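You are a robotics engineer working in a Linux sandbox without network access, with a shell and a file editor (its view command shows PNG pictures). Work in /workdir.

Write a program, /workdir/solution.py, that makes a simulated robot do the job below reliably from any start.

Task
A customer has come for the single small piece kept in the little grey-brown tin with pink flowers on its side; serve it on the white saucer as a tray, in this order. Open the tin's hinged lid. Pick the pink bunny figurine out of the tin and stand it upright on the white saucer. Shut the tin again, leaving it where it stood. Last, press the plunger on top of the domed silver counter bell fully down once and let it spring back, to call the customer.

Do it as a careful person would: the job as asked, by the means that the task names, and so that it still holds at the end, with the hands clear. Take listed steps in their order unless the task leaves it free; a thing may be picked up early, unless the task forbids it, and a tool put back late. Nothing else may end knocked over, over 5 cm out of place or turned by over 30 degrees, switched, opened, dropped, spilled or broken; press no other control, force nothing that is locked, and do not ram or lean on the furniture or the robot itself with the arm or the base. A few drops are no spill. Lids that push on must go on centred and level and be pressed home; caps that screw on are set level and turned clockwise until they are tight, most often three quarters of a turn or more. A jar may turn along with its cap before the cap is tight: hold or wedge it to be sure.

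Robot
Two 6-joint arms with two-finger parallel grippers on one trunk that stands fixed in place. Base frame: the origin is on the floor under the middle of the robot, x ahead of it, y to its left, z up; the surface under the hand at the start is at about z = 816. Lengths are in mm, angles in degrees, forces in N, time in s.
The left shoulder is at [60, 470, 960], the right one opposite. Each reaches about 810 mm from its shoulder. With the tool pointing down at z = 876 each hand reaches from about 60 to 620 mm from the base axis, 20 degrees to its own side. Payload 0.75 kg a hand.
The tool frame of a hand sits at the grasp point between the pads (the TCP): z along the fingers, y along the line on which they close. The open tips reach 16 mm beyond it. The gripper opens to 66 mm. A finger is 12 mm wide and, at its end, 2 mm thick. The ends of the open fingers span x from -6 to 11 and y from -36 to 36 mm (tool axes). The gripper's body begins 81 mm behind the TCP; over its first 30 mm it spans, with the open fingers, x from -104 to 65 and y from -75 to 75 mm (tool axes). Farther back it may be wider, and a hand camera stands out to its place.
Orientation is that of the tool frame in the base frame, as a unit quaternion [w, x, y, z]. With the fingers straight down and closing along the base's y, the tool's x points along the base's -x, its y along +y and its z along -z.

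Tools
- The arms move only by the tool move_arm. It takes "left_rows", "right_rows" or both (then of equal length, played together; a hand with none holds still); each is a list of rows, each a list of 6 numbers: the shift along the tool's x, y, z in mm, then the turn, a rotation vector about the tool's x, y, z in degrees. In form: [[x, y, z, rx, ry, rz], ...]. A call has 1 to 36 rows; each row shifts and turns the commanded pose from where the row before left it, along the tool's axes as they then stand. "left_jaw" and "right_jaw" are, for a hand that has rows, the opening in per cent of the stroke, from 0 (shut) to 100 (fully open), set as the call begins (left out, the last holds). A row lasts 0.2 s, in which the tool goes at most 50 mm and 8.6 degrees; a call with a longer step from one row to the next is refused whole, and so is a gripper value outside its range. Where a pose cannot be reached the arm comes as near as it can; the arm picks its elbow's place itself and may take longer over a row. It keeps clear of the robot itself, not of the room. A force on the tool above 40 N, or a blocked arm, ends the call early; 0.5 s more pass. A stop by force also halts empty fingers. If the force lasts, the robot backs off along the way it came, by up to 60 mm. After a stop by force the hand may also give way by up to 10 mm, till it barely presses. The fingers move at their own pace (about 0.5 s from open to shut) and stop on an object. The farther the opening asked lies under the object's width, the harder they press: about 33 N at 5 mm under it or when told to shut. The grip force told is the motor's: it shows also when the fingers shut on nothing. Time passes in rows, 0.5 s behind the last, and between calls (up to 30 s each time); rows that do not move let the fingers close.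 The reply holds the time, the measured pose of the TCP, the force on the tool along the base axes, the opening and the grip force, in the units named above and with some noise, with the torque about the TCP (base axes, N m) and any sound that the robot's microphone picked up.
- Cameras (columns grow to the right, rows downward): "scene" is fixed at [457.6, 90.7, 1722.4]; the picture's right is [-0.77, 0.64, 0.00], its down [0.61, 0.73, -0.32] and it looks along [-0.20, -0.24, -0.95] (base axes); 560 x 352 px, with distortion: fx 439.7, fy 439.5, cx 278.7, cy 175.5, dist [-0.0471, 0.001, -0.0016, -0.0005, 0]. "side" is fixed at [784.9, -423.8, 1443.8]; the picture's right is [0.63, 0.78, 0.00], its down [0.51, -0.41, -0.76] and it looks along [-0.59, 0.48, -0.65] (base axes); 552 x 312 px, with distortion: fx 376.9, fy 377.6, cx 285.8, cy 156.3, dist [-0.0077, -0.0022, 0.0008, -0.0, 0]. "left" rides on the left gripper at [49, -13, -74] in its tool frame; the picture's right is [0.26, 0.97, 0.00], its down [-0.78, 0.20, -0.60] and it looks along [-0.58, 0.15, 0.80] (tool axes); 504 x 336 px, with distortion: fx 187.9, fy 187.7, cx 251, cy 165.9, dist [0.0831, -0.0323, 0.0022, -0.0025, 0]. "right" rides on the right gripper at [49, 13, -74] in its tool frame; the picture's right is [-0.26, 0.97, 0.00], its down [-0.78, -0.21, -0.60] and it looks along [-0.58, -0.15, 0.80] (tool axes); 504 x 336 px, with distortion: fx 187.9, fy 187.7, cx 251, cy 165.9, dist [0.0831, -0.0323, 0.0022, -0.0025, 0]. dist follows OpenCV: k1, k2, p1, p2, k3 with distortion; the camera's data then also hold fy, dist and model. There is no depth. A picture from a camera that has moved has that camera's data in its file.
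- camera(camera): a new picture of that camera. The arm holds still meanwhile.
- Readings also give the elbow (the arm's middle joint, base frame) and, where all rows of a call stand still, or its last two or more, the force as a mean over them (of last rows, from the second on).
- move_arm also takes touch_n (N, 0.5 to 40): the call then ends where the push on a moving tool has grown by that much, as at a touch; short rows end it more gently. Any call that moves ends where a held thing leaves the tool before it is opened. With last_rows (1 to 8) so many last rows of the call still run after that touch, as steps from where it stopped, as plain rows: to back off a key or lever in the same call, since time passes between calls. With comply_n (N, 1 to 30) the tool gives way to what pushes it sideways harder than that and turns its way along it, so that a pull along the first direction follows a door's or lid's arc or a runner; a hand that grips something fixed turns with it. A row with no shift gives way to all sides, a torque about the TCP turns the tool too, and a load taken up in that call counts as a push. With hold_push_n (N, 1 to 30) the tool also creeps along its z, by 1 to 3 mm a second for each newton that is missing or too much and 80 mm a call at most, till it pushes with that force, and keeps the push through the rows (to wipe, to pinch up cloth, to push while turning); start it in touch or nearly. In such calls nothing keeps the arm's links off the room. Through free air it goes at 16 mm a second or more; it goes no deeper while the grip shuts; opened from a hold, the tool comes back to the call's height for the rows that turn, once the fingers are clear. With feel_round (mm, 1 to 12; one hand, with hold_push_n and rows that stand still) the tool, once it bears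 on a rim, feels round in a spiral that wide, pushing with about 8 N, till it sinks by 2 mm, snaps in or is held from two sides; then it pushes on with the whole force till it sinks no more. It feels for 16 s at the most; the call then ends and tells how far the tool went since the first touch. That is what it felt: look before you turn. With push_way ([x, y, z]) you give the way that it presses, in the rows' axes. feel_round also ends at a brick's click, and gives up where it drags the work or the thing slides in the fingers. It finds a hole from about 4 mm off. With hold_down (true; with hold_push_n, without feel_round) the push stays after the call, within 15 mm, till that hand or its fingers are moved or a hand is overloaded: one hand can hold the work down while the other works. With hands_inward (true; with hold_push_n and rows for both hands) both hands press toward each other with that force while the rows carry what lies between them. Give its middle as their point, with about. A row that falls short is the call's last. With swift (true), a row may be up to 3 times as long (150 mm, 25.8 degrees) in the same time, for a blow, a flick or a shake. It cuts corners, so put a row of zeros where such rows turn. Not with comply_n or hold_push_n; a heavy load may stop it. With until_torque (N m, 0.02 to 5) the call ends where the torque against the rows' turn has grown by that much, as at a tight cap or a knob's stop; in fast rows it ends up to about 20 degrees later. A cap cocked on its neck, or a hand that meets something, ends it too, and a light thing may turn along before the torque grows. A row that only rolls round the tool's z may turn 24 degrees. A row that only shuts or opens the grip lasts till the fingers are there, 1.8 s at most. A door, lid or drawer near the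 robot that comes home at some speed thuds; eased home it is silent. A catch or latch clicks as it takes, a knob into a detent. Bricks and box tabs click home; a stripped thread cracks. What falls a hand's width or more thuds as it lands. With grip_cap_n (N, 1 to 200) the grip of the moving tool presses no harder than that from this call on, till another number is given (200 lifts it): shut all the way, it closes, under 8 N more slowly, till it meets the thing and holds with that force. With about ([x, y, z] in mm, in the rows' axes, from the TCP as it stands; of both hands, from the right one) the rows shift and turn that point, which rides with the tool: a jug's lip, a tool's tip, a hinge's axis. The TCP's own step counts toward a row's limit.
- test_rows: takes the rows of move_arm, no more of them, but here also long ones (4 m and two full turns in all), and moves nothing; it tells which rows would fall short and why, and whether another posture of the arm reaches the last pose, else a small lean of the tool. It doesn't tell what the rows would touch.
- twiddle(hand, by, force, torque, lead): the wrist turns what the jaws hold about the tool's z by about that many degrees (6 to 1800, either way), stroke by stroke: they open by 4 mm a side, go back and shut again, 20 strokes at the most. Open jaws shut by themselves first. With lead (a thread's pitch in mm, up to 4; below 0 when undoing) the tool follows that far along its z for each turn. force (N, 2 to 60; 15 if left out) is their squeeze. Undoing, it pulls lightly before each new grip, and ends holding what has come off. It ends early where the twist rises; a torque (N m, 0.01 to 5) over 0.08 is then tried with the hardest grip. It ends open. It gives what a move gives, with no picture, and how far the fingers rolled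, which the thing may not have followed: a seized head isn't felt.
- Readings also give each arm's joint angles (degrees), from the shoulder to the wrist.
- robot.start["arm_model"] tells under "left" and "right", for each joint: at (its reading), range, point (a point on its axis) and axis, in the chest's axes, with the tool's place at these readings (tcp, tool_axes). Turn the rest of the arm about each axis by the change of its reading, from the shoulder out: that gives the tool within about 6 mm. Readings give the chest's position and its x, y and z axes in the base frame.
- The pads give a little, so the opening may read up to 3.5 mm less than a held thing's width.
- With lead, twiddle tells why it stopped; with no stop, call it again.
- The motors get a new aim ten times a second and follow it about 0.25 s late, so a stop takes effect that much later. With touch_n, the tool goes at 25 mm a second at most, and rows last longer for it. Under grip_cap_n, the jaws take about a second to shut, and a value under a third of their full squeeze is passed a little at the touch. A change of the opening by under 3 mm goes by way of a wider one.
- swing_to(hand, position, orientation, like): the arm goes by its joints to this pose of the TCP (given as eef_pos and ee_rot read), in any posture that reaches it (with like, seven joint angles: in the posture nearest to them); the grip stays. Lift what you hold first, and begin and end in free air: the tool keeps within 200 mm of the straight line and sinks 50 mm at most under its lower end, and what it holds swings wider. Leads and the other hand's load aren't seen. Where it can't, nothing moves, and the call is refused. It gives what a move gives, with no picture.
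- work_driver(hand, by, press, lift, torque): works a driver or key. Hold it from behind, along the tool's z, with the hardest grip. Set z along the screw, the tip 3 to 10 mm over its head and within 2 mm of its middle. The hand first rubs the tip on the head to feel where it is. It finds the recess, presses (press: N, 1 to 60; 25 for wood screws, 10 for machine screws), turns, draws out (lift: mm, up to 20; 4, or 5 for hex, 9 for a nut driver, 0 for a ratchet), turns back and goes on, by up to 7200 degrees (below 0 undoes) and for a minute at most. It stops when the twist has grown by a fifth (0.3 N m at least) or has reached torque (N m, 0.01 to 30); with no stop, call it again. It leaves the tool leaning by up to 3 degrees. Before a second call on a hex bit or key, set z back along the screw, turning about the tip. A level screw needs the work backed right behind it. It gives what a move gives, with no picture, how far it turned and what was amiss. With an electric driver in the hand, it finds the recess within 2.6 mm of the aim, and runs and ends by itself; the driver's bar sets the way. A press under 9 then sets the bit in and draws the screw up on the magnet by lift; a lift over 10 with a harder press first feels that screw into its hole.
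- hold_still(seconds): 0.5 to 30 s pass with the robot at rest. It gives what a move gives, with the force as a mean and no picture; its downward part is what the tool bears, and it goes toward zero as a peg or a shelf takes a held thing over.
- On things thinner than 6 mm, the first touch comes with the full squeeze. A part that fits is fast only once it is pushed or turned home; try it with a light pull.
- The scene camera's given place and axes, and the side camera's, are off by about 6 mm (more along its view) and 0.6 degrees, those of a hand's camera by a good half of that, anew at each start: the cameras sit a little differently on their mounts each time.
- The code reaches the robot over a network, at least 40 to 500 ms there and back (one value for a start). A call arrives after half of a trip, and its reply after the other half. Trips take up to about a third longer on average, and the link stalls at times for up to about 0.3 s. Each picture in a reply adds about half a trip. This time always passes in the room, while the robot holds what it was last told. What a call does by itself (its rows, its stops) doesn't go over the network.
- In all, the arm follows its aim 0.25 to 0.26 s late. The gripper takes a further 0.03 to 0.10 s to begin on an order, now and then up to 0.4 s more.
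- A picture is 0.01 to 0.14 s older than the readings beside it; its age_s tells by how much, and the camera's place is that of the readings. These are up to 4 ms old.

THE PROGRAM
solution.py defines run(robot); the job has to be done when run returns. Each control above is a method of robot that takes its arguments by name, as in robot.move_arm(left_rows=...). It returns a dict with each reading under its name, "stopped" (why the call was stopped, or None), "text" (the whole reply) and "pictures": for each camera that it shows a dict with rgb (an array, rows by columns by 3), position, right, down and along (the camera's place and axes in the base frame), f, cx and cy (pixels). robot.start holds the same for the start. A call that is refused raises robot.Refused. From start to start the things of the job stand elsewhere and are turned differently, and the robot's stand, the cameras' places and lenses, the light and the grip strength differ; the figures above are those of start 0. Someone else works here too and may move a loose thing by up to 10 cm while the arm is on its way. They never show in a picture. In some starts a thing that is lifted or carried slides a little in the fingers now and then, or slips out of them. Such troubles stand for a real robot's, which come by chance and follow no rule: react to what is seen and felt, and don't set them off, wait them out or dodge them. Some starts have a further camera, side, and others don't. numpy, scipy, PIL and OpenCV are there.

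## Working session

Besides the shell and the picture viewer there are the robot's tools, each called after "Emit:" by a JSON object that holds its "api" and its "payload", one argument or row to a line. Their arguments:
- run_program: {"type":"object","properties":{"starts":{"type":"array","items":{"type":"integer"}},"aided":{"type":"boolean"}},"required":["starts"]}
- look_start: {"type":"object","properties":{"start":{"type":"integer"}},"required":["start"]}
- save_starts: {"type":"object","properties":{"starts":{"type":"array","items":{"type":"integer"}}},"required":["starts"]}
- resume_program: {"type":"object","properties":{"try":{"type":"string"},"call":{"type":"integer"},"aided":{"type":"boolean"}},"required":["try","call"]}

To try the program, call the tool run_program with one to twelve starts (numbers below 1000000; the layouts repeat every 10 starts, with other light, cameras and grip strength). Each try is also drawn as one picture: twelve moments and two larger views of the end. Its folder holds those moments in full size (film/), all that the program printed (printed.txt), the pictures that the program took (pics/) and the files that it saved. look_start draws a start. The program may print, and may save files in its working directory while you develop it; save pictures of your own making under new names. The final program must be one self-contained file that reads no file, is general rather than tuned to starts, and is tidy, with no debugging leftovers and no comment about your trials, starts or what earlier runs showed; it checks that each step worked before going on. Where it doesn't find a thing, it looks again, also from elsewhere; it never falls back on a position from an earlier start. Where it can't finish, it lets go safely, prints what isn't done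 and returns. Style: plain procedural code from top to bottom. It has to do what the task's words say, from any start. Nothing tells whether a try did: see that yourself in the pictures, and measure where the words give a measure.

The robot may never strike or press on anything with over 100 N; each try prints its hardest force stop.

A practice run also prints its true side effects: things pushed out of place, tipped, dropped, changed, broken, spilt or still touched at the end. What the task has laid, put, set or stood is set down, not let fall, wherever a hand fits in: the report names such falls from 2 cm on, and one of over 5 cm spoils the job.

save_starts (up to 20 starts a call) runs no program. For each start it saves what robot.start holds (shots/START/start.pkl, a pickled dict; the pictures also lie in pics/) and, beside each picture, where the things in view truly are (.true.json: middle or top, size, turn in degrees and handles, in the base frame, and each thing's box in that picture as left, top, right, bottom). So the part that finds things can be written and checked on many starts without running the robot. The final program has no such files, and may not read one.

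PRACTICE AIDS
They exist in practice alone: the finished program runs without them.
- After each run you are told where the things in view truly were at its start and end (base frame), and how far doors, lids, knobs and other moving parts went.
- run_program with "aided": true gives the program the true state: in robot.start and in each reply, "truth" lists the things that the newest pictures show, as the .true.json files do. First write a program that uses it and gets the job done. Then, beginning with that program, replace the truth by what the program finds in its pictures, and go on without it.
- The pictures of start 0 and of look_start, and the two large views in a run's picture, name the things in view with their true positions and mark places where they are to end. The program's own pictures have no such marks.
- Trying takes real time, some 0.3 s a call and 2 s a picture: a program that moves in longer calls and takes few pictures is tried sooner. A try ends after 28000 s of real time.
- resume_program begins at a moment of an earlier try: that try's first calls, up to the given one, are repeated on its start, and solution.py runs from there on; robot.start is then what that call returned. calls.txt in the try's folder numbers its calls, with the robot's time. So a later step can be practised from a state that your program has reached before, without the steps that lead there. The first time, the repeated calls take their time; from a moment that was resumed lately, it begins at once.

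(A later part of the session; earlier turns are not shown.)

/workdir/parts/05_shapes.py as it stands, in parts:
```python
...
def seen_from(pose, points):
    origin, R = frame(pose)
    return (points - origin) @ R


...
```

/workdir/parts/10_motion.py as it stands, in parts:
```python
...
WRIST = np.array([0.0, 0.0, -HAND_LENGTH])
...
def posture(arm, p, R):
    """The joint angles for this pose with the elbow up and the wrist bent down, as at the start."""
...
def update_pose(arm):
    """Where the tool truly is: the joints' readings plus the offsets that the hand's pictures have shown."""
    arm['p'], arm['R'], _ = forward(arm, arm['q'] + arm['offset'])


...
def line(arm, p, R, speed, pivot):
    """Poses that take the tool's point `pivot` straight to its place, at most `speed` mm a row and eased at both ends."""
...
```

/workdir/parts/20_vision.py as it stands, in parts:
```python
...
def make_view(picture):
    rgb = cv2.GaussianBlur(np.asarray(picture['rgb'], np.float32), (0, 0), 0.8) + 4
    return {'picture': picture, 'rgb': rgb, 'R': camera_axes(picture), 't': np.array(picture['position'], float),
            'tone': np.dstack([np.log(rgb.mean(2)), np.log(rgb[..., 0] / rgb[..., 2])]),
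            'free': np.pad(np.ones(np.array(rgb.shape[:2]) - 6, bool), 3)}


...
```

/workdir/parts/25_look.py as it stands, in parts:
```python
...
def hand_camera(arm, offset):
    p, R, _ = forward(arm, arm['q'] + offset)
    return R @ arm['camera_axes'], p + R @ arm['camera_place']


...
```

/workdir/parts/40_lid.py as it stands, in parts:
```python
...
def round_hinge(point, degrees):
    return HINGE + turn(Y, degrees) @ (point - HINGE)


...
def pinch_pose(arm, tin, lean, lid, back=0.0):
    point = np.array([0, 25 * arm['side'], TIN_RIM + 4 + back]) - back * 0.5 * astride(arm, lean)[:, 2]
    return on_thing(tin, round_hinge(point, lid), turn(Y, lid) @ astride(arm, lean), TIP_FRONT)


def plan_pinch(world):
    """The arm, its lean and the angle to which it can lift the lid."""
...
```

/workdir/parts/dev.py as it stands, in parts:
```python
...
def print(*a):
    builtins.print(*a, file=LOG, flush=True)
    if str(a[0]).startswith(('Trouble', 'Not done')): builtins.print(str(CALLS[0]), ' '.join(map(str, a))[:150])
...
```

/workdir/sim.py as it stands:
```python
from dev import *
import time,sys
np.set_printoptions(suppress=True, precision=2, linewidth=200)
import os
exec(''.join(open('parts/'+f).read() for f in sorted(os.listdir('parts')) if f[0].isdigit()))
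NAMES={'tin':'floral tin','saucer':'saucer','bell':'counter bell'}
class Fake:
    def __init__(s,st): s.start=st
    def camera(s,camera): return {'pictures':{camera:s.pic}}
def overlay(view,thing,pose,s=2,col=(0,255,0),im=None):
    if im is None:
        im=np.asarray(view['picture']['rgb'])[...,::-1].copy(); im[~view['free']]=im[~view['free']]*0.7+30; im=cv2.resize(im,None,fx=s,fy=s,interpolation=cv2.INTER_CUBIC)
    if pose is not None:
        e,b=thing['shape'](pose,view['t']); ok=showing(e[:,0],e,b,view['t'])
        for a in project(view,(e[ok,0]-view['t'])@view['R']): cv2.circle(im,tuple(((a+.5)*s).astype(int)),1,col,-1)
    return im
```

```bash
cd /workdir && cat lg.sh; cat show.py; ./lg.sh 013 0 1 252 | cut -c1-190 | grep -v '^ *miss' | head -330
```

```text
#!/bin/bash
# lg.sh run start from to [all] : compact log between call numbers
python3 - "$@" <<'PY'
import sys,re,glob
run,s,a,b=sys.argv[1:5]; full=len(sys.argv)>5
n=0; last={}
for l in open(glob.glob(f'/workdir/runs/{run}*_start{s}')[0]+'/log.txt'):
    m=re.match(r'(\d+) ',l)
    if m: n=int(m.group(1))
    if not int(a)<=n<=int(b): continue
    if l.startswith('      miss') and not full: continue
    if ' PIC ' in l and ' lid ' in l:
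        head,rest=l.split(' lid ',1); t=('lid '+rest).split(); d=dict(zip(t[0::2],t[1::2])); d['plunger']=t[-1]
        l=head+' '+' '.join(f'{k} {v}' for k,v in d.items() if last.get(k)!=v and v!='None'); last=d
    print(re.sub(' +',' ',l.rstrip()).replace('. ',' ').replace('[ ','[')[:170])
PY
from sim import *
# show.py run_dir [numbers] : overlays of the logged hand views
d=glob.glob('runs/'+sys.argv[1].replace(':','*_start')+('' if ':' in sys.argv[1] else '*'))[0]; V=pickle.load(open(d+'/views.pkl','rb')); sel=sys.argv[2] if len(sys.argv)>2 else '0-9999'
want=set()
for r in sel.split(','): a,b=(r.split('-')*2)[:2]; want|=set(range(int(a),int(b)+1))
sc=float(sys.argv[3]) if len(sys.argv)>3 else 1; cols=int(sys.argv[4]) if len(sys.argv)>4 else 4
ims=[];L=[]
for v in V:
    if v['n'] in want:
        im=cv2.resize(np.asarray(v['picture']['rgb'])[...,::-1],None,fx=sc,fy=sc,interpolation=cv2.INTER_CUBIC)
        for name,lid,g,p,R,t,k in v['fits']:
            th={'tin':OPEN_TIN if lid else SHUT_TIN,'saucer':SAUCER,'bell':BELL}.get(name) or globals()[name.upper()]
            overlay(dict(picture=v['picture'],R=R,t=t),th,g if p is None else p,sc,(0,0,255) if p is None else (0,255,0),im)
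        ims.append(im[:int(250*sc),int(50*sc):int(450*sc)]); L.append(str(v['n']))
tile(ims,os.environ.get('OUT','viz/a.png'),cols,1,L)
1 l t6 24 [268 481.2 1055.9] F [10 -1 8.] gap 66.2 0.1
2 r t10 15 [269.3 -480.4 1056.2] F [9 1 5.] gap 65.8 0.1
3 PIC scene lid -0.0 saucer 326,-228,826 bell 380,120,839 plunger -0.0
== open_tin
4 r t24 25 [378.7 -54.3 971.2] F [-2 -3 3.] gap 65.8 0.0
5 PIC right tin 419,-50,846/-90.0/0
 seen tin [423.7 -51.1 815.9 0 -0 0.7 17.1] support 0.84 offset [0 -0.6 -0.3 0.2 0.6 -0.2]
6 r t39 35 [453.8 -97.6 968.3] F [-16 -8 -2.] gap 65.8 0.0
7 PIC right
 seen tin [413.6 -43 815.8 0.1 0 1.6 23.6] support 0.89 offset [-0.1 -0.8 -0.2 0.5 0.3 -1.2]
8 r t42 9 [434.3 -78.6 917.9] F [1 -2 3.] gap 65.8 0.1
9 PIC right
 seen tin [414.4 -41.3 816.1 0.1 -0.1 2.3 16.8] support 0.61 offset [-0.1 -0.8 -0.1 0.4 0.5 -0.7]
Trouble: the tin is not where it was.
10 r t45 4 [433.6 -78.4 917.1] F [-1 -2 3.] gap 65.8 0.0
11 r t46 1 [433.5 -78.4 916.9] F [-0 -2 3.] gap 65.8 0.1
12 r t48 7 [441.4 -94.2 933.8] F [0 2 -9.] gap 65.8 0.1
13 r t50 5 [442.6 -94 957.5] F [-1 2 -8.] gap 65.8 0.1
14 r t58 35 [377.8 -44.1 968.5] F [-9 -17 -4.] gap 65.8 0.1
15 PIC right
 seen tin [422.2 -48 816.1 -0 0.1 1.6 17.4] support 0.83 offset [0.2 -0.8 -0.1 0.5 0.1 -1.1]
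16 r t73 35 [455.8 -94.1 965.3] F [-10 -5 0.] gap 65.8 0.1
17 r t74 2 [457.5 -95.3 969.1] F [10 5 -3.] gap 65.8 0.0
18 PIC right
 seen tin [413.3 -32.2 815.6 0 0.3 2.3 24.2] support 0.79 offset [0.1 -1 -0 0.7 -0.2 -2 ]
19 r t78 10 [436.7 -69.7 914.5] F [-10 -8 2.] gap 65.8 0.0
20 PIC right
 seen tin [415.6 -34.3 816.3 0.1 -0 1.8 12.5] support 0.71 offset [0.2 -1 0 0.7 -0.3 -1.9]
21 r t85 22 [422.6 -69.5 898.7] F [13 8 -4.] gap 65.8 0.0
22 PIC right
 seen tin [414.3 -45.8 817.1 0.2 -0.1 2.1 1.4] support 0.91 offset [0.3 -1.1 1 0.6 -0.6 -1.9]
Trouble: the tin has been moved.
23 r t87 4 [422.5 -69.5 899 ] F [10 7 -4.] gap 65.8 0.0
24 r t88 1 [422.5 -69.5 899.2] F [10 7 -4.] gap 65.8 0.0
25 r t91 7 [427 -85.1 916.5] F [8 6 -6.] gap 65.8 0.0
26 r t93 7 [428.1 -85.5 961.4] F [-0 1 -7.] gap 65.8 0.0
27 r t101 35 [381.4 -49 972.1] F [-8 -14 -2.] gap 65.8 0.0
28 r t102 3 [381.9 -46.7 973.3] F [-9 -15 -2.] gap 65.8 0.2
29 PIC right
 seen tin [418.6 -47.4 815.8 -0 -0 2.8 11.8] support 0.74 offset [0.4 -1.1 0.9 0.5 -0.7 -1.8]
30 r t118 35 [444 -94.4 969.5] F [-17 -8 -3.] gap 65.8 0.0
31 r t119 3 [444.9 -94.3 970.3] F [-12 -6 -1.] gap 65.8 0.0
32 PIC right
 seen tin [413.1 -44.6 815.9 0 0 1.8 18.4] support 0.82 offset [0.3 -1.1 0.9 0.5 -0.7 -1.8]
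33 r t123 9 [432.7 -81.5 918.6] F [-8 -6 1.] gap 65.8 0.1
34 PIC right
 seen tin [414.5 -45.2 816.3 0.2 -0.1 1.6 2.2] support 0.89 offset [0.3 -1 0.9 0.5 -0.6 -1.5]
35 r t130 29 [418.4 -77 901.8] F [12 8 -4.] gap 65.8 0.0
36 PIC right
 seen tin [411 -49.2 816.5 -0 -0.1 5.1 2.9] support 0.86 offset [0.3 -1 1.1 0.5 -0.6 -1.5]
37 r t134 7 [417.9 -76.9 899 ] F [-5 -3 3.] gap 65.8 0.0
38 r t135 3 [418.3 -76.8 898.8] F [-3 -2 4.] gap 65.8 0.1
39 r t136 3 [418.9 -77.1 897.5] F [-3 -1 4.] gap 65.8 0.1
40 r t140 4 [420 -77.5 895.7] F [-6 -6 2.] gap 40.1 9.7
41 r t142 9 [423.5 -78.4 898.9] F [-14 -8 2.] gap 40.1 9.7
42 PIC right lid 13.0 tin 419,-50,846/-89.0/1 bunny 419,-50,848/-90.0/1
 seen tin [413.1 -45.4 815.8 1.5 0.1 2.4 11.2] support 0.92 offset [0.3 -1 1.2 0.5 -0.7 -1.5]
43 r t148 16 [437.7 -79 902.4] F [-13 -7 4.] gap 39.8 10.2
44 r t150 4 [437.7 -79.1 902.2] F [7 4 0.] gap 57.8 0.1
45 r t151 1 [437.7 -79 902.2] F [-6 -4 -1.] gap 57.8 0.0
46 r t153 6 [458.1 -83.5 921.5] F [-25 -12 -1.] gap 57.8 0.0
47 r t155 4 [458.4 -83.5 921.6] F [-23 -11 0.] gap 57.8 0.1
48 r t156 1 [458.5 -83.6 921.6] F [-21 -10 0.] gap 57.8 0.0
49 r t158 7 [472.5 -98.9 935.7] F [9 4 4.] gap 57.8 0.0
50 r t160 6 [472.6 -98.1 961.3] F [1 1 -7.] gap 57.8 0.0
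51 r t167 31 [377.9 -53.3 977 ] F [3 5 -4.] gap 66.1 0.1
52 PIC right lid 40.4 tin 419,-51,846/-89.0/0 bunny 419,-51,847/-90.0/0
 seen tin [415.4 -50.8 816 -0 -0.1 3.6 40.2] support 0.89 offset [0.4 -1 1.3 0.5 -0.7 -1.5]
53 r t173 12 [359.8 -53.3 919.8] F [1 3 5.] gap 45.9 0.1
54 PIC right
 seen tin [414.3 -49.4 816.3 -0.2 0.1 3.8 40.4] support 0.94 offset [0.4 -1 1.4 0.6 -1 -1.2]
55 r t176 9 [393.1 -50 909.7] F [-7 -13 2.] gap 45.9 0.0
56 r t182 25 [438 -49.2 916.7] F [-9 -13 2.] gap 45.9 0.3
57 r t185 7 [409.3 -49.9 927.4] F [9 15 -4.] gap 45.9 0.1
58 r t186 4 [408.6 -50.2 927.9] F [8 14 -4.] gap 45.9 0.0
59 r t187 1 [408.5 -50.3 928 ] F [7 13 -4.] gap 45.9 0.1
60 r t190 7 [390.2 -51.1 947.7] F [8 15 -5.] gap 45.9 0.0
61 r t193 12 [383 -53.1 975.8] F [-10 -16 -5.] gap 65.8 0.1
62 PIC right lid 100.0 tin 419,-51,846/-88.0/0 bunny 419,-51,847/-89.0/0
 seen tin [414.9 -49.7 816 -0.1 -0 3.7 99.2] support 0.99 offset [0.4 -1.1 1.5 0.7 -1.1 -1.2]
== serve_bunny
63 r t195 2 [383.9 -53.2 974.9] F [-8 -14 -2.] gap 65.8 0.0
64 PIC right
 seen tin [414.9 -49.7 816 -0.1 -0 3.6 99.7] support 0.99 offset [0.4 -1.1 1.5 0.7 -1.2 -1.2]
 bunny in tin [417.8 -44.8 819.9 0.4 -0.2 42.4 0 ] support 0.92
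65 r t199 8 [425 -45.7 917.6] F [-14 -18 -4.] gap 47.7 0.1
66 PIC right
 seen tin [413.7 -49.9 816.4 0.1 -0.2 3.7 119.5] support 0.66 offset [0.4 -0.8 1.3 0.7 -0.9 -1.2]
Trouble: the tin is not where it was.
67 r t201 4 [425.4 -45.5 917.7] F [-12 -15 -2.] gap 47.7 0.1
68 r t202 1 [425.5 -45.5 917.7] F [-11 -13 -1.] gap 47.7 0.1
69 r t205 6 [418.9 -45.2 941.4] F [0 -1 -8.] gap 47.7 0.1
70 r t207 5 [418.7 -46 962 ] F [1 -0 -8.] gap 47.7 0.1
71 r t209 7 [384.1 -54.2 977.2] F [11 18 2.] gap 66.2 0.0
72 PIC right
 seen tin [415 -49.3 816 -0 -0 3.6 99.7] support 0.99 offset [0.3 -1.1 1.5 0.7 -1.2 -1.2]
 bunny in tin [418.3 -46 819.9 0.2 -0 31.7 0 ] support 0.88
73 r t213 8 [424.7 -47.2 917.6] F [-13 -18 -3.] gap 47.7 0.1
74 PIC right
 seen tin [414.1 -49.6 816.2 0.1 -0.1 3.5 100.7] support 0.99 offset [0.3 -1 1.4 0.7 -1.1 -1.2]
 bunny in tin [417.2 -48.7 820.8 0.6 0.4 1.9 0 ] support 0.92
75 r t216 7 [425.5 -51 896.6] F [3 6 5.] gap 47.7 0.0
76 r t218 3 [425 -50.7 900.9] F [4 6 -6.] gap 47.7 0.1
77 r t219 3 [424.5 -51.4 897.5] F [14 18 -1.] gap 47.7 0.0
78 PIC right
 seen tin [412.6 -49.8 816.4 0 -0.3 3.7 110.5] support 0.84 offset [0.3 -0.8 1.4 0.8 -0.9 -1.2]
79 r t224 13 [424.1 -50.3 859.9] F [-4 -6 4.] gap 47.7 0.0
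80 PIC right
81 r t226 4 [424 -50.2 859.5] F [-1 -2 4.] gap 33.5 18.3
82 PIC right
83 r t232 20 [421.7 -50.4 925.6] F [0 0 -8.] gap 32.1 19.3
84 r t236 12 [416.4 -150.2 928.7] F [12 14 -1.] gap 32.1 19.4
85 r t239 15 [334.2 -233.2 894.6] F [11 11 -3.] gap 32.1 19.2
86 PIC right tin 417,-73,846/-86.0/0 bunny 328,-234,869/-92.0/5
 seen saucer [323.5 -227.6 815.6 -0.1 0 0 0 ] support 0.90 offset [0.3 -0.6 0.8 0.8 -0.7 -1.1]
 held [328.1 -232.8 855.4 0.3 -0.6 -1.4 0 ] -> [329.5 -235.3 842.5 -4.9 -3.2 0.4 0 ] support 0.93
87 r t244 12 [329.7 -230.5 887 ] F [5 6 -4.] gap 32.1 18.9
88 PIC right bunny 323,-229,863/-93.0/1
 seen saucer [323.7 -226.4 815.8 -0.1 0 0 0 ] support 1.00 offset [0.3 -0.6 0.8 0.9 -0.8 -1.1]
 held [323.1 -227.5 835.8 -0 -0.1 -0 0 ] -> [323.1 -227.6 835.5 -0.2 0.2 -0.7 0 ] support 0.93
89 r t247 4 [330.8 -227.4 879 ] F [0 1 6.] gap 32.1 19.1
90 r t248 3 [330.2 -227.8 876.8] F [2 1 7.] gap 32.1 18.9
91 r t250 3 [330.7 -227.2 874.6] F [1 1 6.] gap 32.1 19.5
92 r t251 3 [331.2 -226.9 874 ] F [2 2 11.] gap 32.1 18.9
93 PIC right bunny 325,-225,850/-92.0/1
94 r t255 4 [331.3 -226.7 874.1] F [0 1 -1.] gap 54.1 0.0
95 r t256 1 [331.3 -226.7 874 ] F [0 1 -0.] gap 54.1 0.0
96 r t259 12 [328.9 -227.9 924.7] F [1 -1 -9.] gap 54.1 0.0
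97 r t261 4 [329.1 -227.5 925.3] F [3 0 -8.] gap 54.1 0.0
98 r t262 1 [329.2 -227.3 925.6] F [2 1 -8.] gap 54.1 0.0
99 r t264 6 [322.7 -229.7 950.3] F [1 1 -9.] gap 54.1 0.0
100 r t267 9 [290.3 -224.9 972.1] F [8 9 -2.] gap 65.8 0.2
101 PIC right bunny 325,-225,850/-92.0/0
 seen saucer [325.2 -225.7 815.8 -0.1 0 0 0 ] support 1.00 offset [0.3 -0.6 0.6 0.8 -0.8 -1.1]
 bunny at ([327.2, -222.6, 821.8, -0.0, -0.5, 0.2, 0.0], 0.92) ([354.0, -229.4, 835.6, -12.3, -67.4, -140.0, 0.0], 0.82)
102 r t272 8 [313.7 -223.4 914.4] F [-1 1 6.] gap 65.8 0.0
103 PIC right
 seen saucer [324.9 -225.7 816.2 -0.1 0 0 0 ] support 1.00 offset [0.3 -0.6 0.7 0.9 -0.9 -1 ]
 bunny at ([326.3, -222.6, 822.6, 0.1, -0.4, -1.3, 0.0], 0.92) ([360.1, -228.7, 838.4, -13.0, -80.9, -139.2, 0.0], 0.82)
== shut_tin
104 r t278 7 [314.8 -224.6 967.3] F [1 1 -9.] gap 65.8 0.0
105 r t283 20 [272.4 -484.9 1054.8] F [-10 2 -7.] gap 65.8 0.1
106 l t290 30 [369.2 -41.4 963.6] F [-10 28 -7.] gap 66.2 0.0
107 PIC left
 seen tin [414.6 -75 816 -0 -0 4.2 99.9] support 0.99 offset [-0.5 0.2 0 0.5 1.2 -1 ]
108 l t298 30 [267.1 482 1055.2] F [-1 -2 -9.] gap 66.2 0.0
109 r t304 24 [380.2 -80.2 968.1] F [-8 -16 -3.] gap 65.8 0.1
110 PIC right
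 seen tin [414.3 -70 816 -0 0 5.4 99.9] support 0.99 offset [0.3 -0.7 0.7 0.9 -0.9 -1 ]
111 r t310 24 [268 -486.9 1055.7] F [1 2 -7.] gap 65.8 0.0
112 l t317 31 [367.1 -60.5 963.8] F [-11 27 -6.] gap 66.2 0.1
113 PIC left
 seen tin [414.4 -73.7 816 -0 -0 4.4 99.6] support 0.99 offset [-0.5 0.2 0 0.5 1.4 -0.8]
114 l t325 31 [270.1 482 1054.8] F [3 -1 -8.] gap 66.2 0.1
115 r t331 24 [383.6 -78.5 970.2] F [-8 -15 -3.] gap 65.8 0.0
116 PIC right
 seen tin [414.2 -70.5 816 -0 -0 5.4 99.5] support 0.99 offset [0.2 -0.7 0.7 0.9 -0.9 -1 ]
117 r t337 24 [266.7 -486.3 1057.7] F [0 0 -7.] gap 65.8 0.1
118 l t344 31 [363.2 -62.8 963.3] F [-11 28 -6.] gap 66.2 0.2
119 PIC left
 seen tin [414.6 -73.2 816 -0 -0 4.5 99.9] support 0.99 offset [-0.5 0.2 0 0.4 1.5 -0.7]
120 l t353 33 [444.3 -75.3 971.2] F [-22 23 -5.] gap 49.7 0.0
121 PIC left
 seen tin [413.8 -69.4 815.9 0 -0 4.1 97.3] support 1.00 offset [-0.5 0.1 0.1 0.5 1.4 -0.6]
122 l t356 11 [442.5 -69.4 924.4] F [15 -17 -2.] gap 49.7 0.1
123 l t359 6 [436.7 -72 926.5] F [17 -20 -2.] gap 49.7 0.1
124 PIC left
125 l t361 4 [427.8 -72.1 926.4] F [21 -23 0.] gap 49.7 0.1
126 PIC left
127 l t363 5 [420.2 -71.2 926.7] F [20 -23 -0.] gap 49.7 0.3
128 PIC left lid 89.4
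129 l t366 7 [406.9 -73 928 ] F [19 -23 0.] gap 49.7 0.2
130 PIC left lid 65.5 tin 416,-74,846/-86.0/0
131 l t373 28 [378.7 -75 908.4] F [14 -20 -1.] gap 49.7 0.5 ['heard: thud']
132 PIC left lid -0.0
133 l t376 7 [380.5 -75.3 940.6] F [-2 2 -8.] gap 49.7 0.1
134 l t378 6 [380.6 -75 968.9] F [-1 0 -9.] gap 49.7 0.0
135 l t386 32 [364.4 -65.4 978.5] F [-11 29 -7.] gap 66.2 0.0
136 PIC left
 seen tin [415.6 -72.3 815.6 -0.1 0 5.3 12.9] support 0.80 offset [-0.4 -0.1 -0 0.3 1.7 -0.1]
137 l t399 32 [399.5 -75.6 968.1] F [14 -16 0.] gap 49.9 0.2
138 PIC left
 seen tin [410.9 -68 816 0 -0.1 4.7 5.3] support 0.89 offset [-0.4 -0 -0.1 0.2 1.8 0.1]
139 l t403 11 [394.2 -75.2 924.7] F [0 0 4.] gap 49.9 0.0
140 l t405 6 [385.5 -72.6 917.1] F [16 -20 -1.] gap 49.9 0.0
141 PIC left
142 l t407 4 [382.7 -73.8 913.5] F [15 -20 -2.] gap 49.9 0.0
143 PIC left
144 l t410 5 [382.1 -73.7 913.4] F [12 -15 -3.] gap 49.9 0.0
145 PIC left
146 l t413 7 [379.2 -73.2 908.3] F [15 -20 -1.] gap 49.9 0.0
147 PIC left
148 l t415 6 [379.1 -73.6 907.9] F [-2 5 7.] gap 49.9 0.1
149 PIC left
150 l t418 7 [376.9 -74.2 936.3] F [-1 2 -9.] gap 49.9 0.1
151 l t420 6 [376.5 -73.6 967.7] F [-1 1 -10.] gap 49.9 0.1
152 l t428 32 [361.6 -67.2 975.7] F [-10 29 -8.] gap 66.0 0.1
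153 PIC left
 seen tin [415.8 -72.1 815.9 -0 0 5.8 13 ] support 0.78 offset [-0.4 -0.1 -0.1 0.2 1.9 0.2]
154 l t441 32 [400.3 -75.6 969.3] F [8 -12 -1.] gap 49.9 0.0
155 PIC left
 seen tin [410.5 -68 816.1 0 -0 4.7 5.6] support 0.89 offset [-0.4 -0 -0.1 0.2 1.9 0.3]
156 l t445 11 [395 -74.1 924.1] F [3 -3 5.] gap 49.9 0.1
157 l t447 6 [385.4 -73.8 917.6] F [17 -20 -1.] gap 49.9 0.1
158 PIC left
159 l t449 4 [381.9 -72.7 913.3] F [15 -20 -1.] gap 49.9 0.1
160 PIC left
161 l t452 5 [380.3 -74.4 910.7] F [-4 7 3.] gap 49.9 0.0
162 PIC left
163 l t455 7 [377.8 -74.5 908.6] F [14 -20 -2.] gap 49.9 0.0
164 PIC left
165 l t457 6 [379.5 -74.4 908.2] F [15 -20 -1.] gap 49.9 0.0
166 PIC left
167 l t460 7 [376.6 -73.6 939.7] F [-2 3 -8.] gap 49.9 0.0
168 l t462 6 [377.2 -73.6 965.4] F [-1 2 -10.] gap 49.9 0.0
169 l t470 32 [364 -65.9 974.2] F [-3 9 -1.] gap 66.0 0.1
170 PIC left
 seen tin [416 -71.5 815.9 -0.1 0.1 5.8 13 ] support 0.79 offset [-0.4 -0.1 -0.1 0.1 1.9 0.3]
171 l t483 32 [399.3 -76.2 968.2] F [17 -22 2.] gap 50.1 0.1
172 PIC left
 seen tin [410.9 -68.8 815.9 -0 0 4.5 6.5] support 0.87 offset [-0.4 -0.1 -0.2 0.1 1.9 0.3]
173 l t487 11 [394.5 -75.1 925 ] F [4 -4 6.] gap 50.1 0.0
174 l t489 6 [387 -73.6 917.9] F [17 -20 -0.] gap 50.1 0.1
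175 PIC left
176 l t491 4 [382.7 -73.1 911.5] F [17 -20 -2.] gap 50.1 0.0
177 PIC left
178 l t494 5 [381.3 -74.6 910.2] F [15 -19 -1.] gap 50.1 0.0
179 PIC left
180 l t496 7 [378.7 -74.1 908.4] F [-6 10 3.] gap 50.1 0.3
181 PIC left
182 l t499 6 [379.1 -76.1 907.8] F [0 -0 5.] gap 50.1 0.3
183 PIC left tin 417,-76,846/-86.0/0
184 l t502 7 [376.2 -74.1 934.6] F [-1 0 -9.] gap 50.1 0.0
185 l t504 6 [376.5 -74.2 967.8] F [-1 2 -9.] gap 50.1 0.0
186 l t511 32 [363.2 -65.8 972.9] F [-11 28 -7.] gap 66.0 0.0
187 PIC left tin 416,-75,846/-86.0/0
 seen tin [416.4 -72.9 816 -0.1 0.1 5.9 13.1] support 0.79 offset [-0.4 -0.1 -0.1 0.1 2 0.2]
188 l t524 32 [399.8 -77.3 967.9] F [18 -23 3.] gap 50.0 0.0
189 PIC left
 seen tin [410.5 -69.9 816 0 -0.1 4.6 5.6] support 0.89 offset [-0.4 -0.1 -0.2 0.1 2.1 0.3]
190 l t528 11 [394.7 -75.7 923.4] F [4 -4 5.] gap 50.0 0.0
191 l t530 6 [386 -75.6 918.4] F [17 -20 -0.] gap 50.0 0.0
192 PIC left
193 l t532 4 [382.1 -75.2 913.6] F [16 -21 -1.] gap 50.0 0.1
194 PIC left
195 l t535 5 [380.4 -75.2 908.8] F [5 -4 5.] gap 50.0 0.1
196 PIC left
197 l t538 7 [379.3 -76.2 908.2] F [5 -6 6.] gap 49.7 0.0
198 PIC left
199 l t540 6 [378.1 -75.4 908.2] F [15 -19 -1.] gap 50.3 0.1
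200 PIC left tin 415,-75,846/-86.0/0
201 l t543 7 [376.9 -75 934.5] F [-1 1 -9.] gap 49.8 0.1
202 l t545 6 [377.1 -75.8 967 ] F [-1 1 -10.] gap 49.8 0.1
203 l t553 32 [361.6 -67.8 974.2] F [-10 30 -8.] gap 66.0 0.1
204 PIC left
 seen tin [415.5 -71.7 816 -0 0.1 6.2 12.9] support 0.80 offset [-0.4 -0.1 -0.2 0 2.1 0.3]
205 l t566 32 [399.7 -76.4 969.6] F [13 -19 1.] gap 50.2 0.0
206 PIC left
 seen tin [409.7 -68.8 816 0 -0 4.5 6.6] support 0.91 offset [-0.4 -0 -0.3 0 2.1 0.4]
207 l t570 11 [394.4 -74.8 924.4] F [3 -3 5.] gap 50.2 0.0
208 l t572 6 [385 -73.6 916.4] F [17 -20 -2.] gap 50.2 0.2
209 PIC left
210 l t574 4 [381.9 -74.3 912.7] F [16 -21 -2.] gap 50.2 0.0
211 PIC left
212 l t577 5 [380 -73.9 910.7] F [16 -22 -2.] gap 50.2 0.0
213 PIC left
214 l t580 7 [379.1 -74.5 908.2] F [-4 6 3.] gap 49.9 0.2
215 PIC left
216 l t582 6 [379.3 -76.3 907.8] F [0 3 6.] gap 49.9 0.1
217 PIC left tin 416,-76,846/-86.0/0
218 l t585 7 [374.5 -73.3 935.8] F [0 0 -8.] gap 49.9 0.1
219 l t587 6 [373.6 -73.1 965.2] F [-1 1 -9.] gap 49.9 0.0
220 l t594 32 [359 -68.8 974.7] F [-8 23 -5.] gap 66.0 0.1
221 PIC left tin 414,-75,846/-85.0/0
 seen tin [414.3 -72.3 816 -0.1 0.1 6.9 13 ] support 0.80 offset [-0.4 -0.1 -0.3 -0 2.2 0.3]
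222 l t608 31 [399.3 -77.2 968.2] F [9 -11 -1.] gap 49.8 0.0
223 PIC left
 seen tin [407.4 -68.3 816.1 0 -0.1 5.7 6.7] support 0.89 offset [-0.4 0 -0.3 -0 2.2 0.4]
224 l t612 11 [390.4 -74.2 925.1] F [-0 -1 5.] gap 49.8 0.0
225 l t615 6 [384 -74.8 917.6] F [16 -21 -1.] gap 49.8 0.1
226 PIC left
227 l t617 4 [379.9 -74.5 914.3] F [17 -21 -1.] gap 49.8 0.0
228 PIC left
229 l t619 5 [377.2 -74.6 911.3] F [14 -18 -2.] gap 49.8 0.0
230 PIC left
231 l t622 7 [376.7 -74.6 908.3] F [4 -4 6.] gap 49.8 0.0
232 PIC left tin 414,-76,846/-85.0/0
233 l t625 6 [376.5 -75.1 908 ] F [6 -5 8.] gap 49.8 0.1
234 PIC left
235 l t627 7 [372.3 -74.8 936.4] F [-0 1 -9.] gap 49.8 0.1
236 l t630 6 [371.8 -75.2 966.7] F [0 1 -8.] gap 49.8 0.1
237 l t637 32 [356.9 -68.5 974.1] F [2 -7 5.] gap 65.8 0.1
238 PIC left
 seen tin [411.7 -73.1 816.4 -0.1 -0.2 6.6 1.3] support 0.95 offset [-0.4 0.2 -0.2 0.2 2.3 0.2]
== ring_bell
239 l t641 12 [334.7 106 981.9] F [8 -15 0.] gap 65.8 0.0
240 PIC left
 seen bell [377.8 122.3 816 0 -0 -0 0 ] support 1.00 offset [-0.4 0.3 -0.4 0.2 2.4 0.2]
241 l t645 12 [383.8 117.2 931.6] F [-12 13 -4.] gap 3.8 0.1
242 PIC left
 seen bell [376.2 123.4 816.2 0 0 -0 0 ] support 1.00 offset [-0.4 0.3 -0.3 0.2 2.3 0.2]
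243 l t647 5 [381.1 116.6 908 ] F [4 -2 7.] gap 3.8 0.1
244 PIC left
 seen bell [376.2 122.7 816.1 0 0 -0 0 ] support 1.00 offset [-0.4 0.3 -0.3 0.2 2.2 0.2]
245 l t650 5 [381.5 116.7 899.2] F [3 -2 6.] gap 3.8 0.1
246 PIC left
247 l t653 8 [380.5 115.9 886.5] F [-3 3 9.] gap 3.5 0.1 ['heard: click']
248 l t655 3 [380.7 115.8 886.4] F [-1 2 12.] gap 3.6 0.4
pressed [1 0.4 7 ] True
249 PIC left plunger 6.0
250 l t658 8 [382.1 114.3 923.2] F [-1 1 -9.] gap 3.5 0.1
251 l t660 7 [381.3 115.7 966.8] F [-2 1 -9.] gap 3.5 0.1
252 l t665 22 [274.8 479.7 1057.4] F [12 -2 5.] gap 66.1 0.1
```

```bash
cd /workdir && sed -i "s/th={'tin':OPEN_TIN if lid else SHUT_TIN,'saucer':SAUCER,'bell':BELL}.get(name) or globals()\[name.upper()\]/th={'tin':OPEN_TIN if lid else SHUT_TIN,'saucer':SAUCER,'bell':BELL,'bunny':BUNNY}[name]/" show.py && cat sim.py && python3 show.py 013:0 5,7,9,66,78,80,82,86,136 1.1 3; ./lg.sh 013 1 1 481 | grep -E 'Trouble|==|tin [0-9]+,|bunny [0-9]+,|held|bunny (at|in)' | cut -c1-150 | head -70
```

```text
from dev import *
import time,sys
np.set_printoptions(suppress=True, precision=2, linewidth=200)
import os
exec(''.join(open('parts/'+f).read() for f in sorted(os.listdir('parts')) if f[0].isdigit()))
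NAMES={'tin':'floral tin','saucer':'saucer','bell':'counter bell'}
class Fake:
    def __init__(s,st): s.start=st
    def camera(s,camera): return {'pictures':{camera:s.pic}}
def overlay(view,thing,pose,s=2,col=(0,255,0),im=None):
    if im is None:
        im=np.asarray(view['picture']['rgb'])[...,::-1].copy(); im[~view['free']]=im[~view['free']]*0.7+30; im=cv2.resize(im,None,fx=s,fy=s,interpolation=cv2.INTER_CUBIC)
    if pose is not None:
        e,b=thing['shape'](pose,view['t']); ok=showing(e[:,0],e,b,view['t'])
        for a in project(view,(e[ok,0]-view['t'])@view['R']): cv2.circle(im,tuple(((a+.5)*s).astype(int)),1,col,-1)
    return im
== open_tin
5 PIC left tin 469,50,846/-90.0/0
16 PIC left lid 13.8 tin 467,52,846/-90.0/0 bunny 468,51,847/-91.0/0
23 PIC left lid 17.6 tin 471,54,846/-90.0/0 bunny 471,54,847/-91.0/0
34 PIC left lid 29.9 tin 471,56,846/-90.0/0 bunny 472,56,847/-91.0/0
41 PIC left lid 19.1 tin 473,58,846/-90.0/0 bunny 474,58,847/-91.0/0
49 PIC left lid 0.8 tin 480,58,846/-88.0/0
56 PIC left bunny 481,57,847/-89.0/0
60 PIC left lid 13.4 tin 481,58,846/-89.0/0 bunny 482,58,847/-89.0/0
67 PIC left lid 19.6 tin 481,62,846/-89.0/0 bunny 482,61,847/-89.0/0
77 PIC left lid 36.7 tin 488,63,848/-88.0/6 bunny 489,62,849/-89.0/6
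84 PIC left lid 17.5 tin 487,63,846/-88.0/0 bunny 488,63,847/-88.0/0
94 PIC left lid 30.3 tin 489,66,847/-89.0/0 bunny 490,65,848/-89.0/0
101 PIC left lid 16.1 tin 488,68,846/-88.0/0 bunny 489,67,847/-88.0/0
112 PIC left lid 28.2 tin 487,71,846/-88.0/0 bunny 488,70,847/-88.0/0
119 PIC left lid 19.6 tin 487,72,846/-88.0/0 bunny 487,71,847/-88.0/0
133 PIC left lid 30.6 bunny 488,71,847/-88.0/0
140 PIC left lid 20.6 tin 485,74,846/-88.0/0 bunny 486,73,847/-88.0/0
150 PIC left lid 32.2 tin 484,76,846/-89.0/0 bunny 485,75,847/-89.0/0
157 PIC left lid 19.3 tin 486,78,846/-88.0/0 bunny 486,77,847/-88.0/0
168 PIC left lid 30.8 tin 489,80,846/-88.0/0 bunny 490,79,847/-88.0/0
175 PIC left lid 21.2 tin 486,81,846/-88.0/0 bunny 487,80,847/-88.0/0
186 PIC left lid 32.6 tin 487,82,846/-88.0/0 bunny 488,81,847/-88.0/0
193 PIC left lid 21.0 tin 485,84,846/-87.0/0 bunny 486,83,847/-87.0/0
211 PIC left lid 25.1 tin 485,85,846/-87.0/0 bunny 486,84,847/-87.0/0
219 PIC left lid 94.2 tin 486,85,846/-87.0/0 bunny 487,84,847/-87.0/0
== serve_bunny
 bunny in tin [487.4 73.2 820.1 -0 -0.1 -18.2 0 ] support 0.89
 bunny in tin [486.2 75.3 820.9 -1 0.4 4 0 ] support 0.91
234 PIC left tin 485,85,846/-87.0/0 bunny 486,84,847/-87.0/0
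236 PIC left lid 94.3 bunny 486,84,848/-87.0/0
240 PIC left tin 486,85,846/-87.0/0 bunny 407,8,875/-90.0/1
 held [405.6 0 847.5 -0.5 -0.2 1.2 0 ] -> [405.9 1.4 847.4 0.5 -0.1 -0.5 0 ] support 0.92
242 PIC left bunny 405,7,856/-90.0/1
 held [404.1 0.8 828.2 0.5 0.1 -0.7 0 ] -> [403.9 0.6 828.9 0.3 -0.8 -0.3 0 ] support 0.89
249 PIC left bunny 407,4,843/-91.0/1
256 PIC right bunny 407,4,843/-91.0/0
 bunny at ([415.4, 7.3, 817.7, 0.4, 0.1, -1.3, 0.0], 0.89) ([447.9, 7.4, 829.4, 1.7, -75.1, -130.3, 0.0], 0.86)
 bunny at ([412.0, 7.8, 820.2, 0.5, -0.2, -2.7, 0.0], 0.92) ([444.5, -1.9, 833.4, -23.4, -74.6, 100.6, 0.0], 0.78)
 bunny at ([410.9, 6.9, 819.5, 0.3, 0.0, -1.9, 0.0], 0.96) ([436.5, -6.9, 828.9, -29.5, -54.8, 104.3, 0.0], 0.8)
 bunny at ([410.6, 7.4, 820.4, 0.3, -0.7, -2.5, 0.0], 0.9) ([443.4, -10.1, 829.3, -37.4, -68.9, 102.6, 0.0], 0.75)
270 PIC right bunny 407,2,843/-91.0/0
273 PIC right bunny 403,-249,879/-89.0/1
 held [408.8 -244.8 850.9 2 0.6 -1.2 0 ] -> [407.2 -245.8 851.4 1.7 0.1 -0.2 0 ] support 0.94
275 PIC right bunny 406,-230,865/-87.0/0
 held [410.7 -227.1 838.1 -0.1 -0.8 1.6 0 ] -> [410.8 -227.1 838.1 -0.1 -0.9 1.3 0 ] support 0.94
280 PIC right bunny 409,-225,850/-88.0/0
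 bunny at ([416.3, -221.2, 821.9, 0.6, -0.6, 1.4, 0.0], 0.87) ([442.9, -227.0, 835.0, -10.2, -66.5, -135.0, 0.0], 0.84)
 bunny at ([414.3, -220.6, 822.5, 0.9, -0.6, 1.2, 0.0], 0.93) ([449.1, -227.1, 835.7, -13.1, -80.5, -137.7, 0.0], 0.78)
== shut_tin
303 PIC left lid 83.8 tin 485,85,846/-87.0/0
375 PIC left tin 485,84,846/-87.0/0
397 PIC left tin 486,84,846/-87.0/0
426 PIC left tin 486,83,846/-87.0/0
432 PIC left tin 485,82,846/-88.0/0
445 PIC left tin 485,81,846/-88.0/0
463 PIC left tin 485,80,846/-88.0/0
== ring_bell
```

View /workdir/viz/a.png

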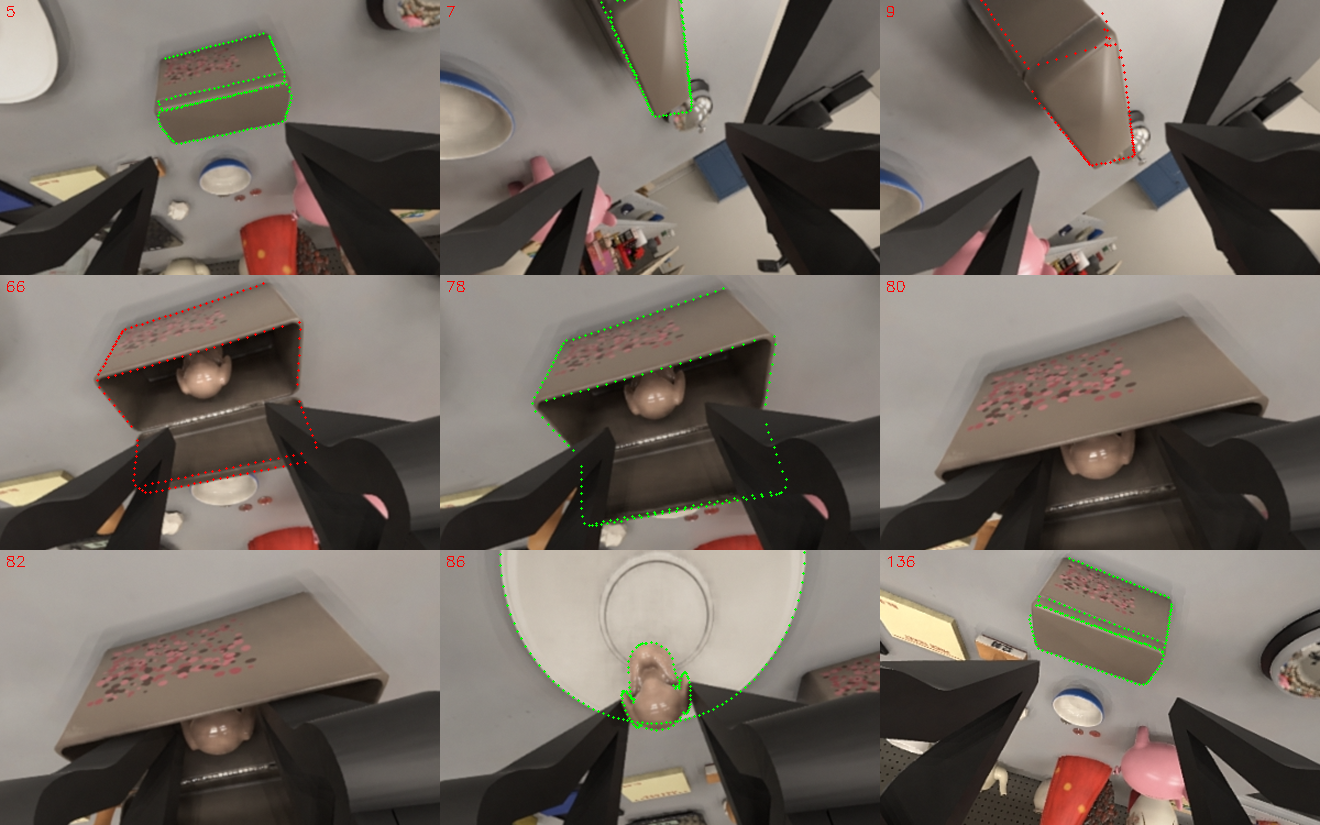

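```bash
cd /workdir && ./lg.sh 013 1 4 42 | cut -c1-130; python3 show.py 013:1 5-42 1.0 4
```

```text
4 l t24 28 [443.4 30 972.1] F [-12 18 -5.] gap 66.0 0.0
5 PIC left lid -0.0 tin 469,50,846/-90.0/0 saucer 409,-228,826 bell 430,220,839 plunger -0.0
 seen tin [478.6 40.1 816 0 0 1.5 10.3] support 0.84 offset [-0.1 -0.8 0.1 1 -2.2 2.4]
6 l t38 35 [485.6 92 961.4] F [-9 4 2.] gap 66.0 0.1
7 l t39 4 [487.4 93.8 961.8] F [-10 5 1.] gap 66.0 0.0
8 PIC left
 seen tin [473.2 47.9 816.1 0 -0 1.9 1.5] support 1.00 offset [0.1 -0.8 0.1 0.7 -2 3.1]
9 l t43 12 [463.7 87.4 913.6] F [18 -9 -4.] gap 66.0 0.1
10 PIC left
 seen tin [474.5 47.2 816.3 0.3 0 1.1 0.7] support 1.00 offset [0 -0.6 -0 0.9 -2.3 2.3]
11 l t45 6 [465.6 81.2 900.5] F [-11 8 2.] gap 66.0 0.0
12 PIC left
 seen tin [475.6 46.4 816.2 0.2 0 1.2 -0.4] support 0.99 offset [-0 -0.3 -0.3 1 -2.2 2.1]
13 l t47 4 [466.2 79.2 891.6] F [3 -0 6.] gap 66.0 0.0
14 l t50 4 [466.5 78.3 890.9] F [6 -2 6.] gap 39.6 10.3
15 l t52 9 [468.6 80.6 894.4] F [-17 8 2.] gap 39.9 10.8
16 PIC left lid 13.8 tin 467,52,846/-90.0/0 bunny 468,51,847/-91.0/0
 seen tin [474.1 47.2 815.4 -0.1 -0.4 1 12.8] support 0.87 offset [-0 -0.3 -0.3 1 -2.2 2.1]
17 l t56 16 [484.2 82.9 898.2] F [-24 11 1.] gap 39.9 10.5
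18 l t59 4 [484.1 82.9 898.1] F [3 -2 -1.] gap 57.9 0.1
19 l t60 1 [484.1 82.9 898.1] F [2 -1 -0.] gap 57.9 0.0
20 l t62 7 [502.3 91 923.6] F [-27 10 0.] gap 57.9 0.0
21 l t64 6 [504.6 90.9 957.2] F [1 -2 -7.] gap 57.9 0.1
22 l t70 30 [434.1 54.4 972.8] F [-12 20 -5.] gap 65.7 0.1
23 PIC left lid 17.6 tin 471,54,846/-90.0/0 bunny 471,54,847/-91.0/0
 seen tin [475.3 44.1 816.2 0 -0.3 0.4 16.9] support 0.90 offset [-0.2 -0.5 0.4 1.5 -2.2 1.5]
24 l t80 35 [498.2 98.1 966 ] F [-17 6 -1.] gap 65.7 0.0
25 PIC left
 seen tin [476.5 49.8 815.9 0 0 1.3 15.4] support 1.00 offset [-0.1 -0.6 0.4 1.6 -2.3 1.4]
26 l t82 8 [481.5 90.8 920.5] F [19 -9 -3.] gap 65.7 0.0
27 PIC left
 seen tin [476.1 51.7 815.8 -0.2 0 1.4 15.2] support 0.91 offset [-0.2 -0.7 0.6 1.5 -2.3 1.5]
28 l t85 7 [475.5 85.4 903.7] F [3 0 5.] gap 65.7 0.2
29 PIC left
 seen tin [475.9 50.8 815.9 -0 -0 1.2 15.6] support 0.91 offset [-0.2 -0.7 0.5 1.5 -2.3 1.5]
30 l t87 4 [473.9 84.4 895.2] F [3 -0 5.] gap 65.7 0.0
31 l t88 3 [474 83.1 896.1] F [-16 9 2.] gap 65.7 0.2
32 l t92 4 [474.3 82.7 895.7] F [-9 5 2.] gap 39.8 10.4
33 l t94 9 [479.6 85.2 897.7] F [-20 9 1.] gap 39.8 9.8
34 PIC left lid 29.9 tin 471,56,846/-90.0/0 bunny 472,56,847/-91.0/0
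 seen tin [476.4 51.9 816.1 0.8 -0.4 0.9 28.8] support 0.94 offset [-0.2 -0.7 0.5 1.5 -2.3 1.5]
35 l t99 16 [486 86.8 899.1] F [-24 10 1.] gap 39.8 9.7
36 l t101 4 [485.9 86.8 899 ] F [4 -2 -0.] gap 57.4 0.0
37 l t102 1 [485.9 86.8 898.9] F [2 -2 -0.] gap 57.4 0.1
38 l t104 6 [503.5 94.3 921.8] F [-26 11 -1.] gap 57.4 0.0
39 l t106 6 [505.3 94.4 955.7] F [1 -2 -8.] gap 57.4 0.0
40 l t112 30 [436.1 55.8 975.4] F [-13 19 -6.] gap 65.7 0.0
41 PIC left lid 19.1 tin 473,58,846/-90.0/0 bunny 474,58,847/-91.0/0
 seen tin [479.2 48.2 815.8 -0 -0.1 0.2 34 ] support 0.84 offset [-0.2 -0.8 0.5 1.5 -2.1 1.5]
42 l t121 12 [418.6 54.2 915 ] F [1 -3 5.] gap 45.7 0.1
```

View /workdir/viz/a.png

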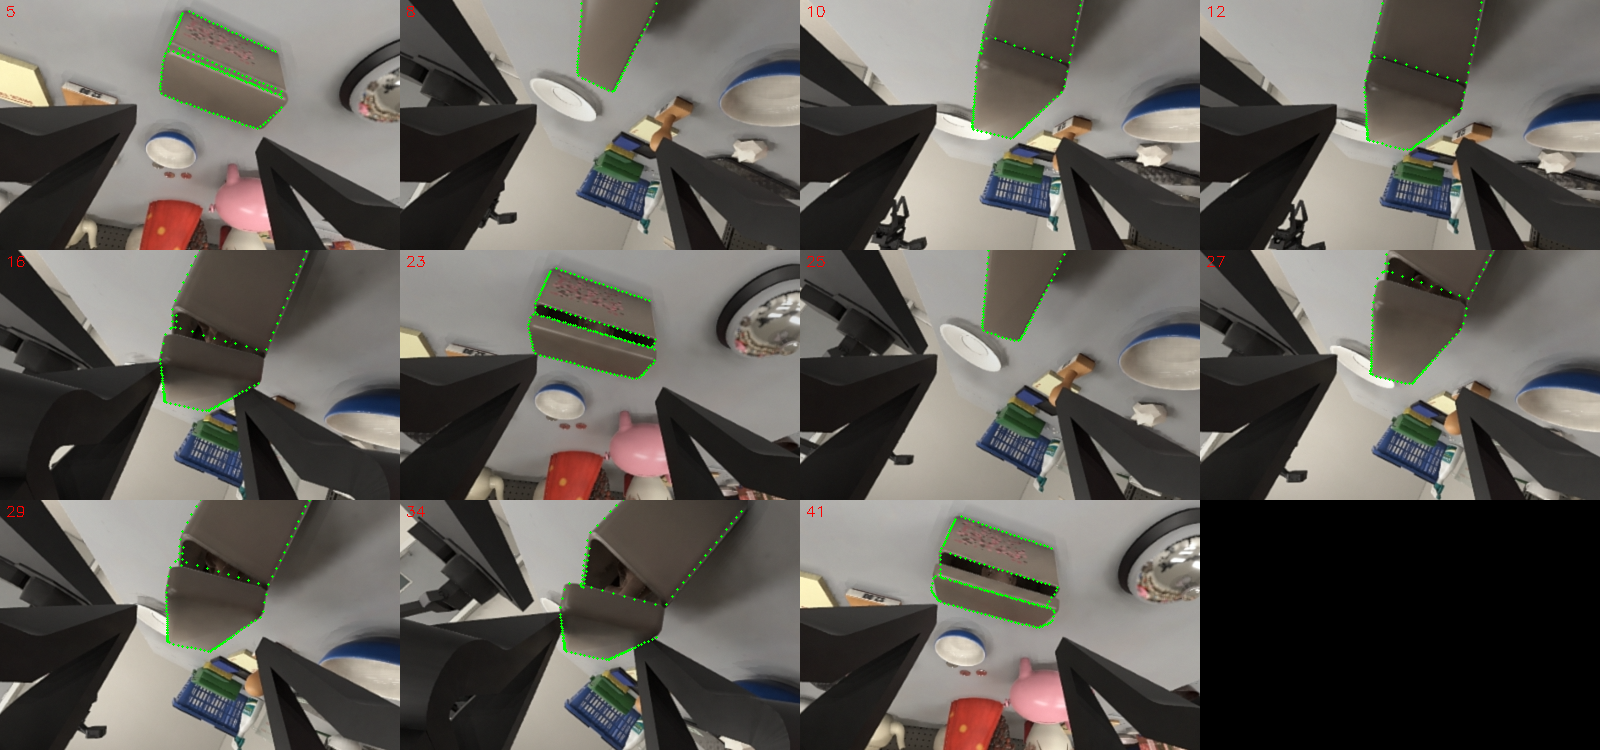

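```bash
cd /workdir && cat > rp.py <<'EOF'
from sim import *
def views(run,start): return pickle.load(open(glob.glob(f'runs/{run}*_start{start}')[0]+'/views.pkl','rb'))
def revive(v):
    arm={k:(np.copy(x) if isinstance(x,np.ndarray) else x) for k,x in v['arm'].items()}
    view=make_view(v['picture']); view['free']=v['free']; view['R'],view['t']=hand_camera(arm,arm['offset']); return arm,view
EOF
cat > z8.py <<'EOF'
from rp import *
V={v['n']:v for v in views('013',1)}
arm,_=revive(V[23]); goal=(arm['p'],arm['R']); tin=V[16]['fits'][0][2]
a,lean,angle=plan_pinch({'arms':[arm],'tin':tin}); print(lean,angle)
p,R=pinch_pose(arm,tin,lean,angle,22); p[2]=957
arm['q']=posture(arm,p,R)-arm['offset']; update_pose(arm)
for p,R in line(arm,*goal,30,WRIST)[::3]:
    print(p.round(), [seen_from(tin,p+R@[3,s*33,16]).round() for s in (1,-1)])
print('lid top front edge', round_hinge(np.array([-19.6,0,71.2]),angle))
EOF
python3 z8.py
```

```text
48 36.4
[509.  85. 957.] [array([ 53.,  29., 110.]), array([  0.,  28., 149.])]
[501.  84. 952.] [array([ 44.,  31., 104.]), array([ -8.,  26., 144.])]
[485.  82. 942.] [array([27., 35., 93.]), array([-23.,  21., 134.])]
[466.  81. 932.] [array([ 7., 44., 83.]), array([-39.,  16., 121.])]
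[450.  81. 925.] [array([-11.,  53.,  80.]), array([-52.,  10., 109.])]
[439.  79. 926.] [array([-23.,  59.,  86.]), array([-56.,   5., 103.])]
[435.  74. 936.] [array([-30.,  58., 100.]), array([-53.,  -3., 107.])]
[435.  64. 950.] [array([-34.,  51., 117.]), array([-47., -13., 119.])]
[435.  54. 966.] [array([-36.,  42., 133.]), array([-41., -24., 133.])]
[435.  47. 976.] [array([-37.,  35., 144.]), array([-37., -31., 143.])]
lid top front edge [-4.62  0.   92.58]
```

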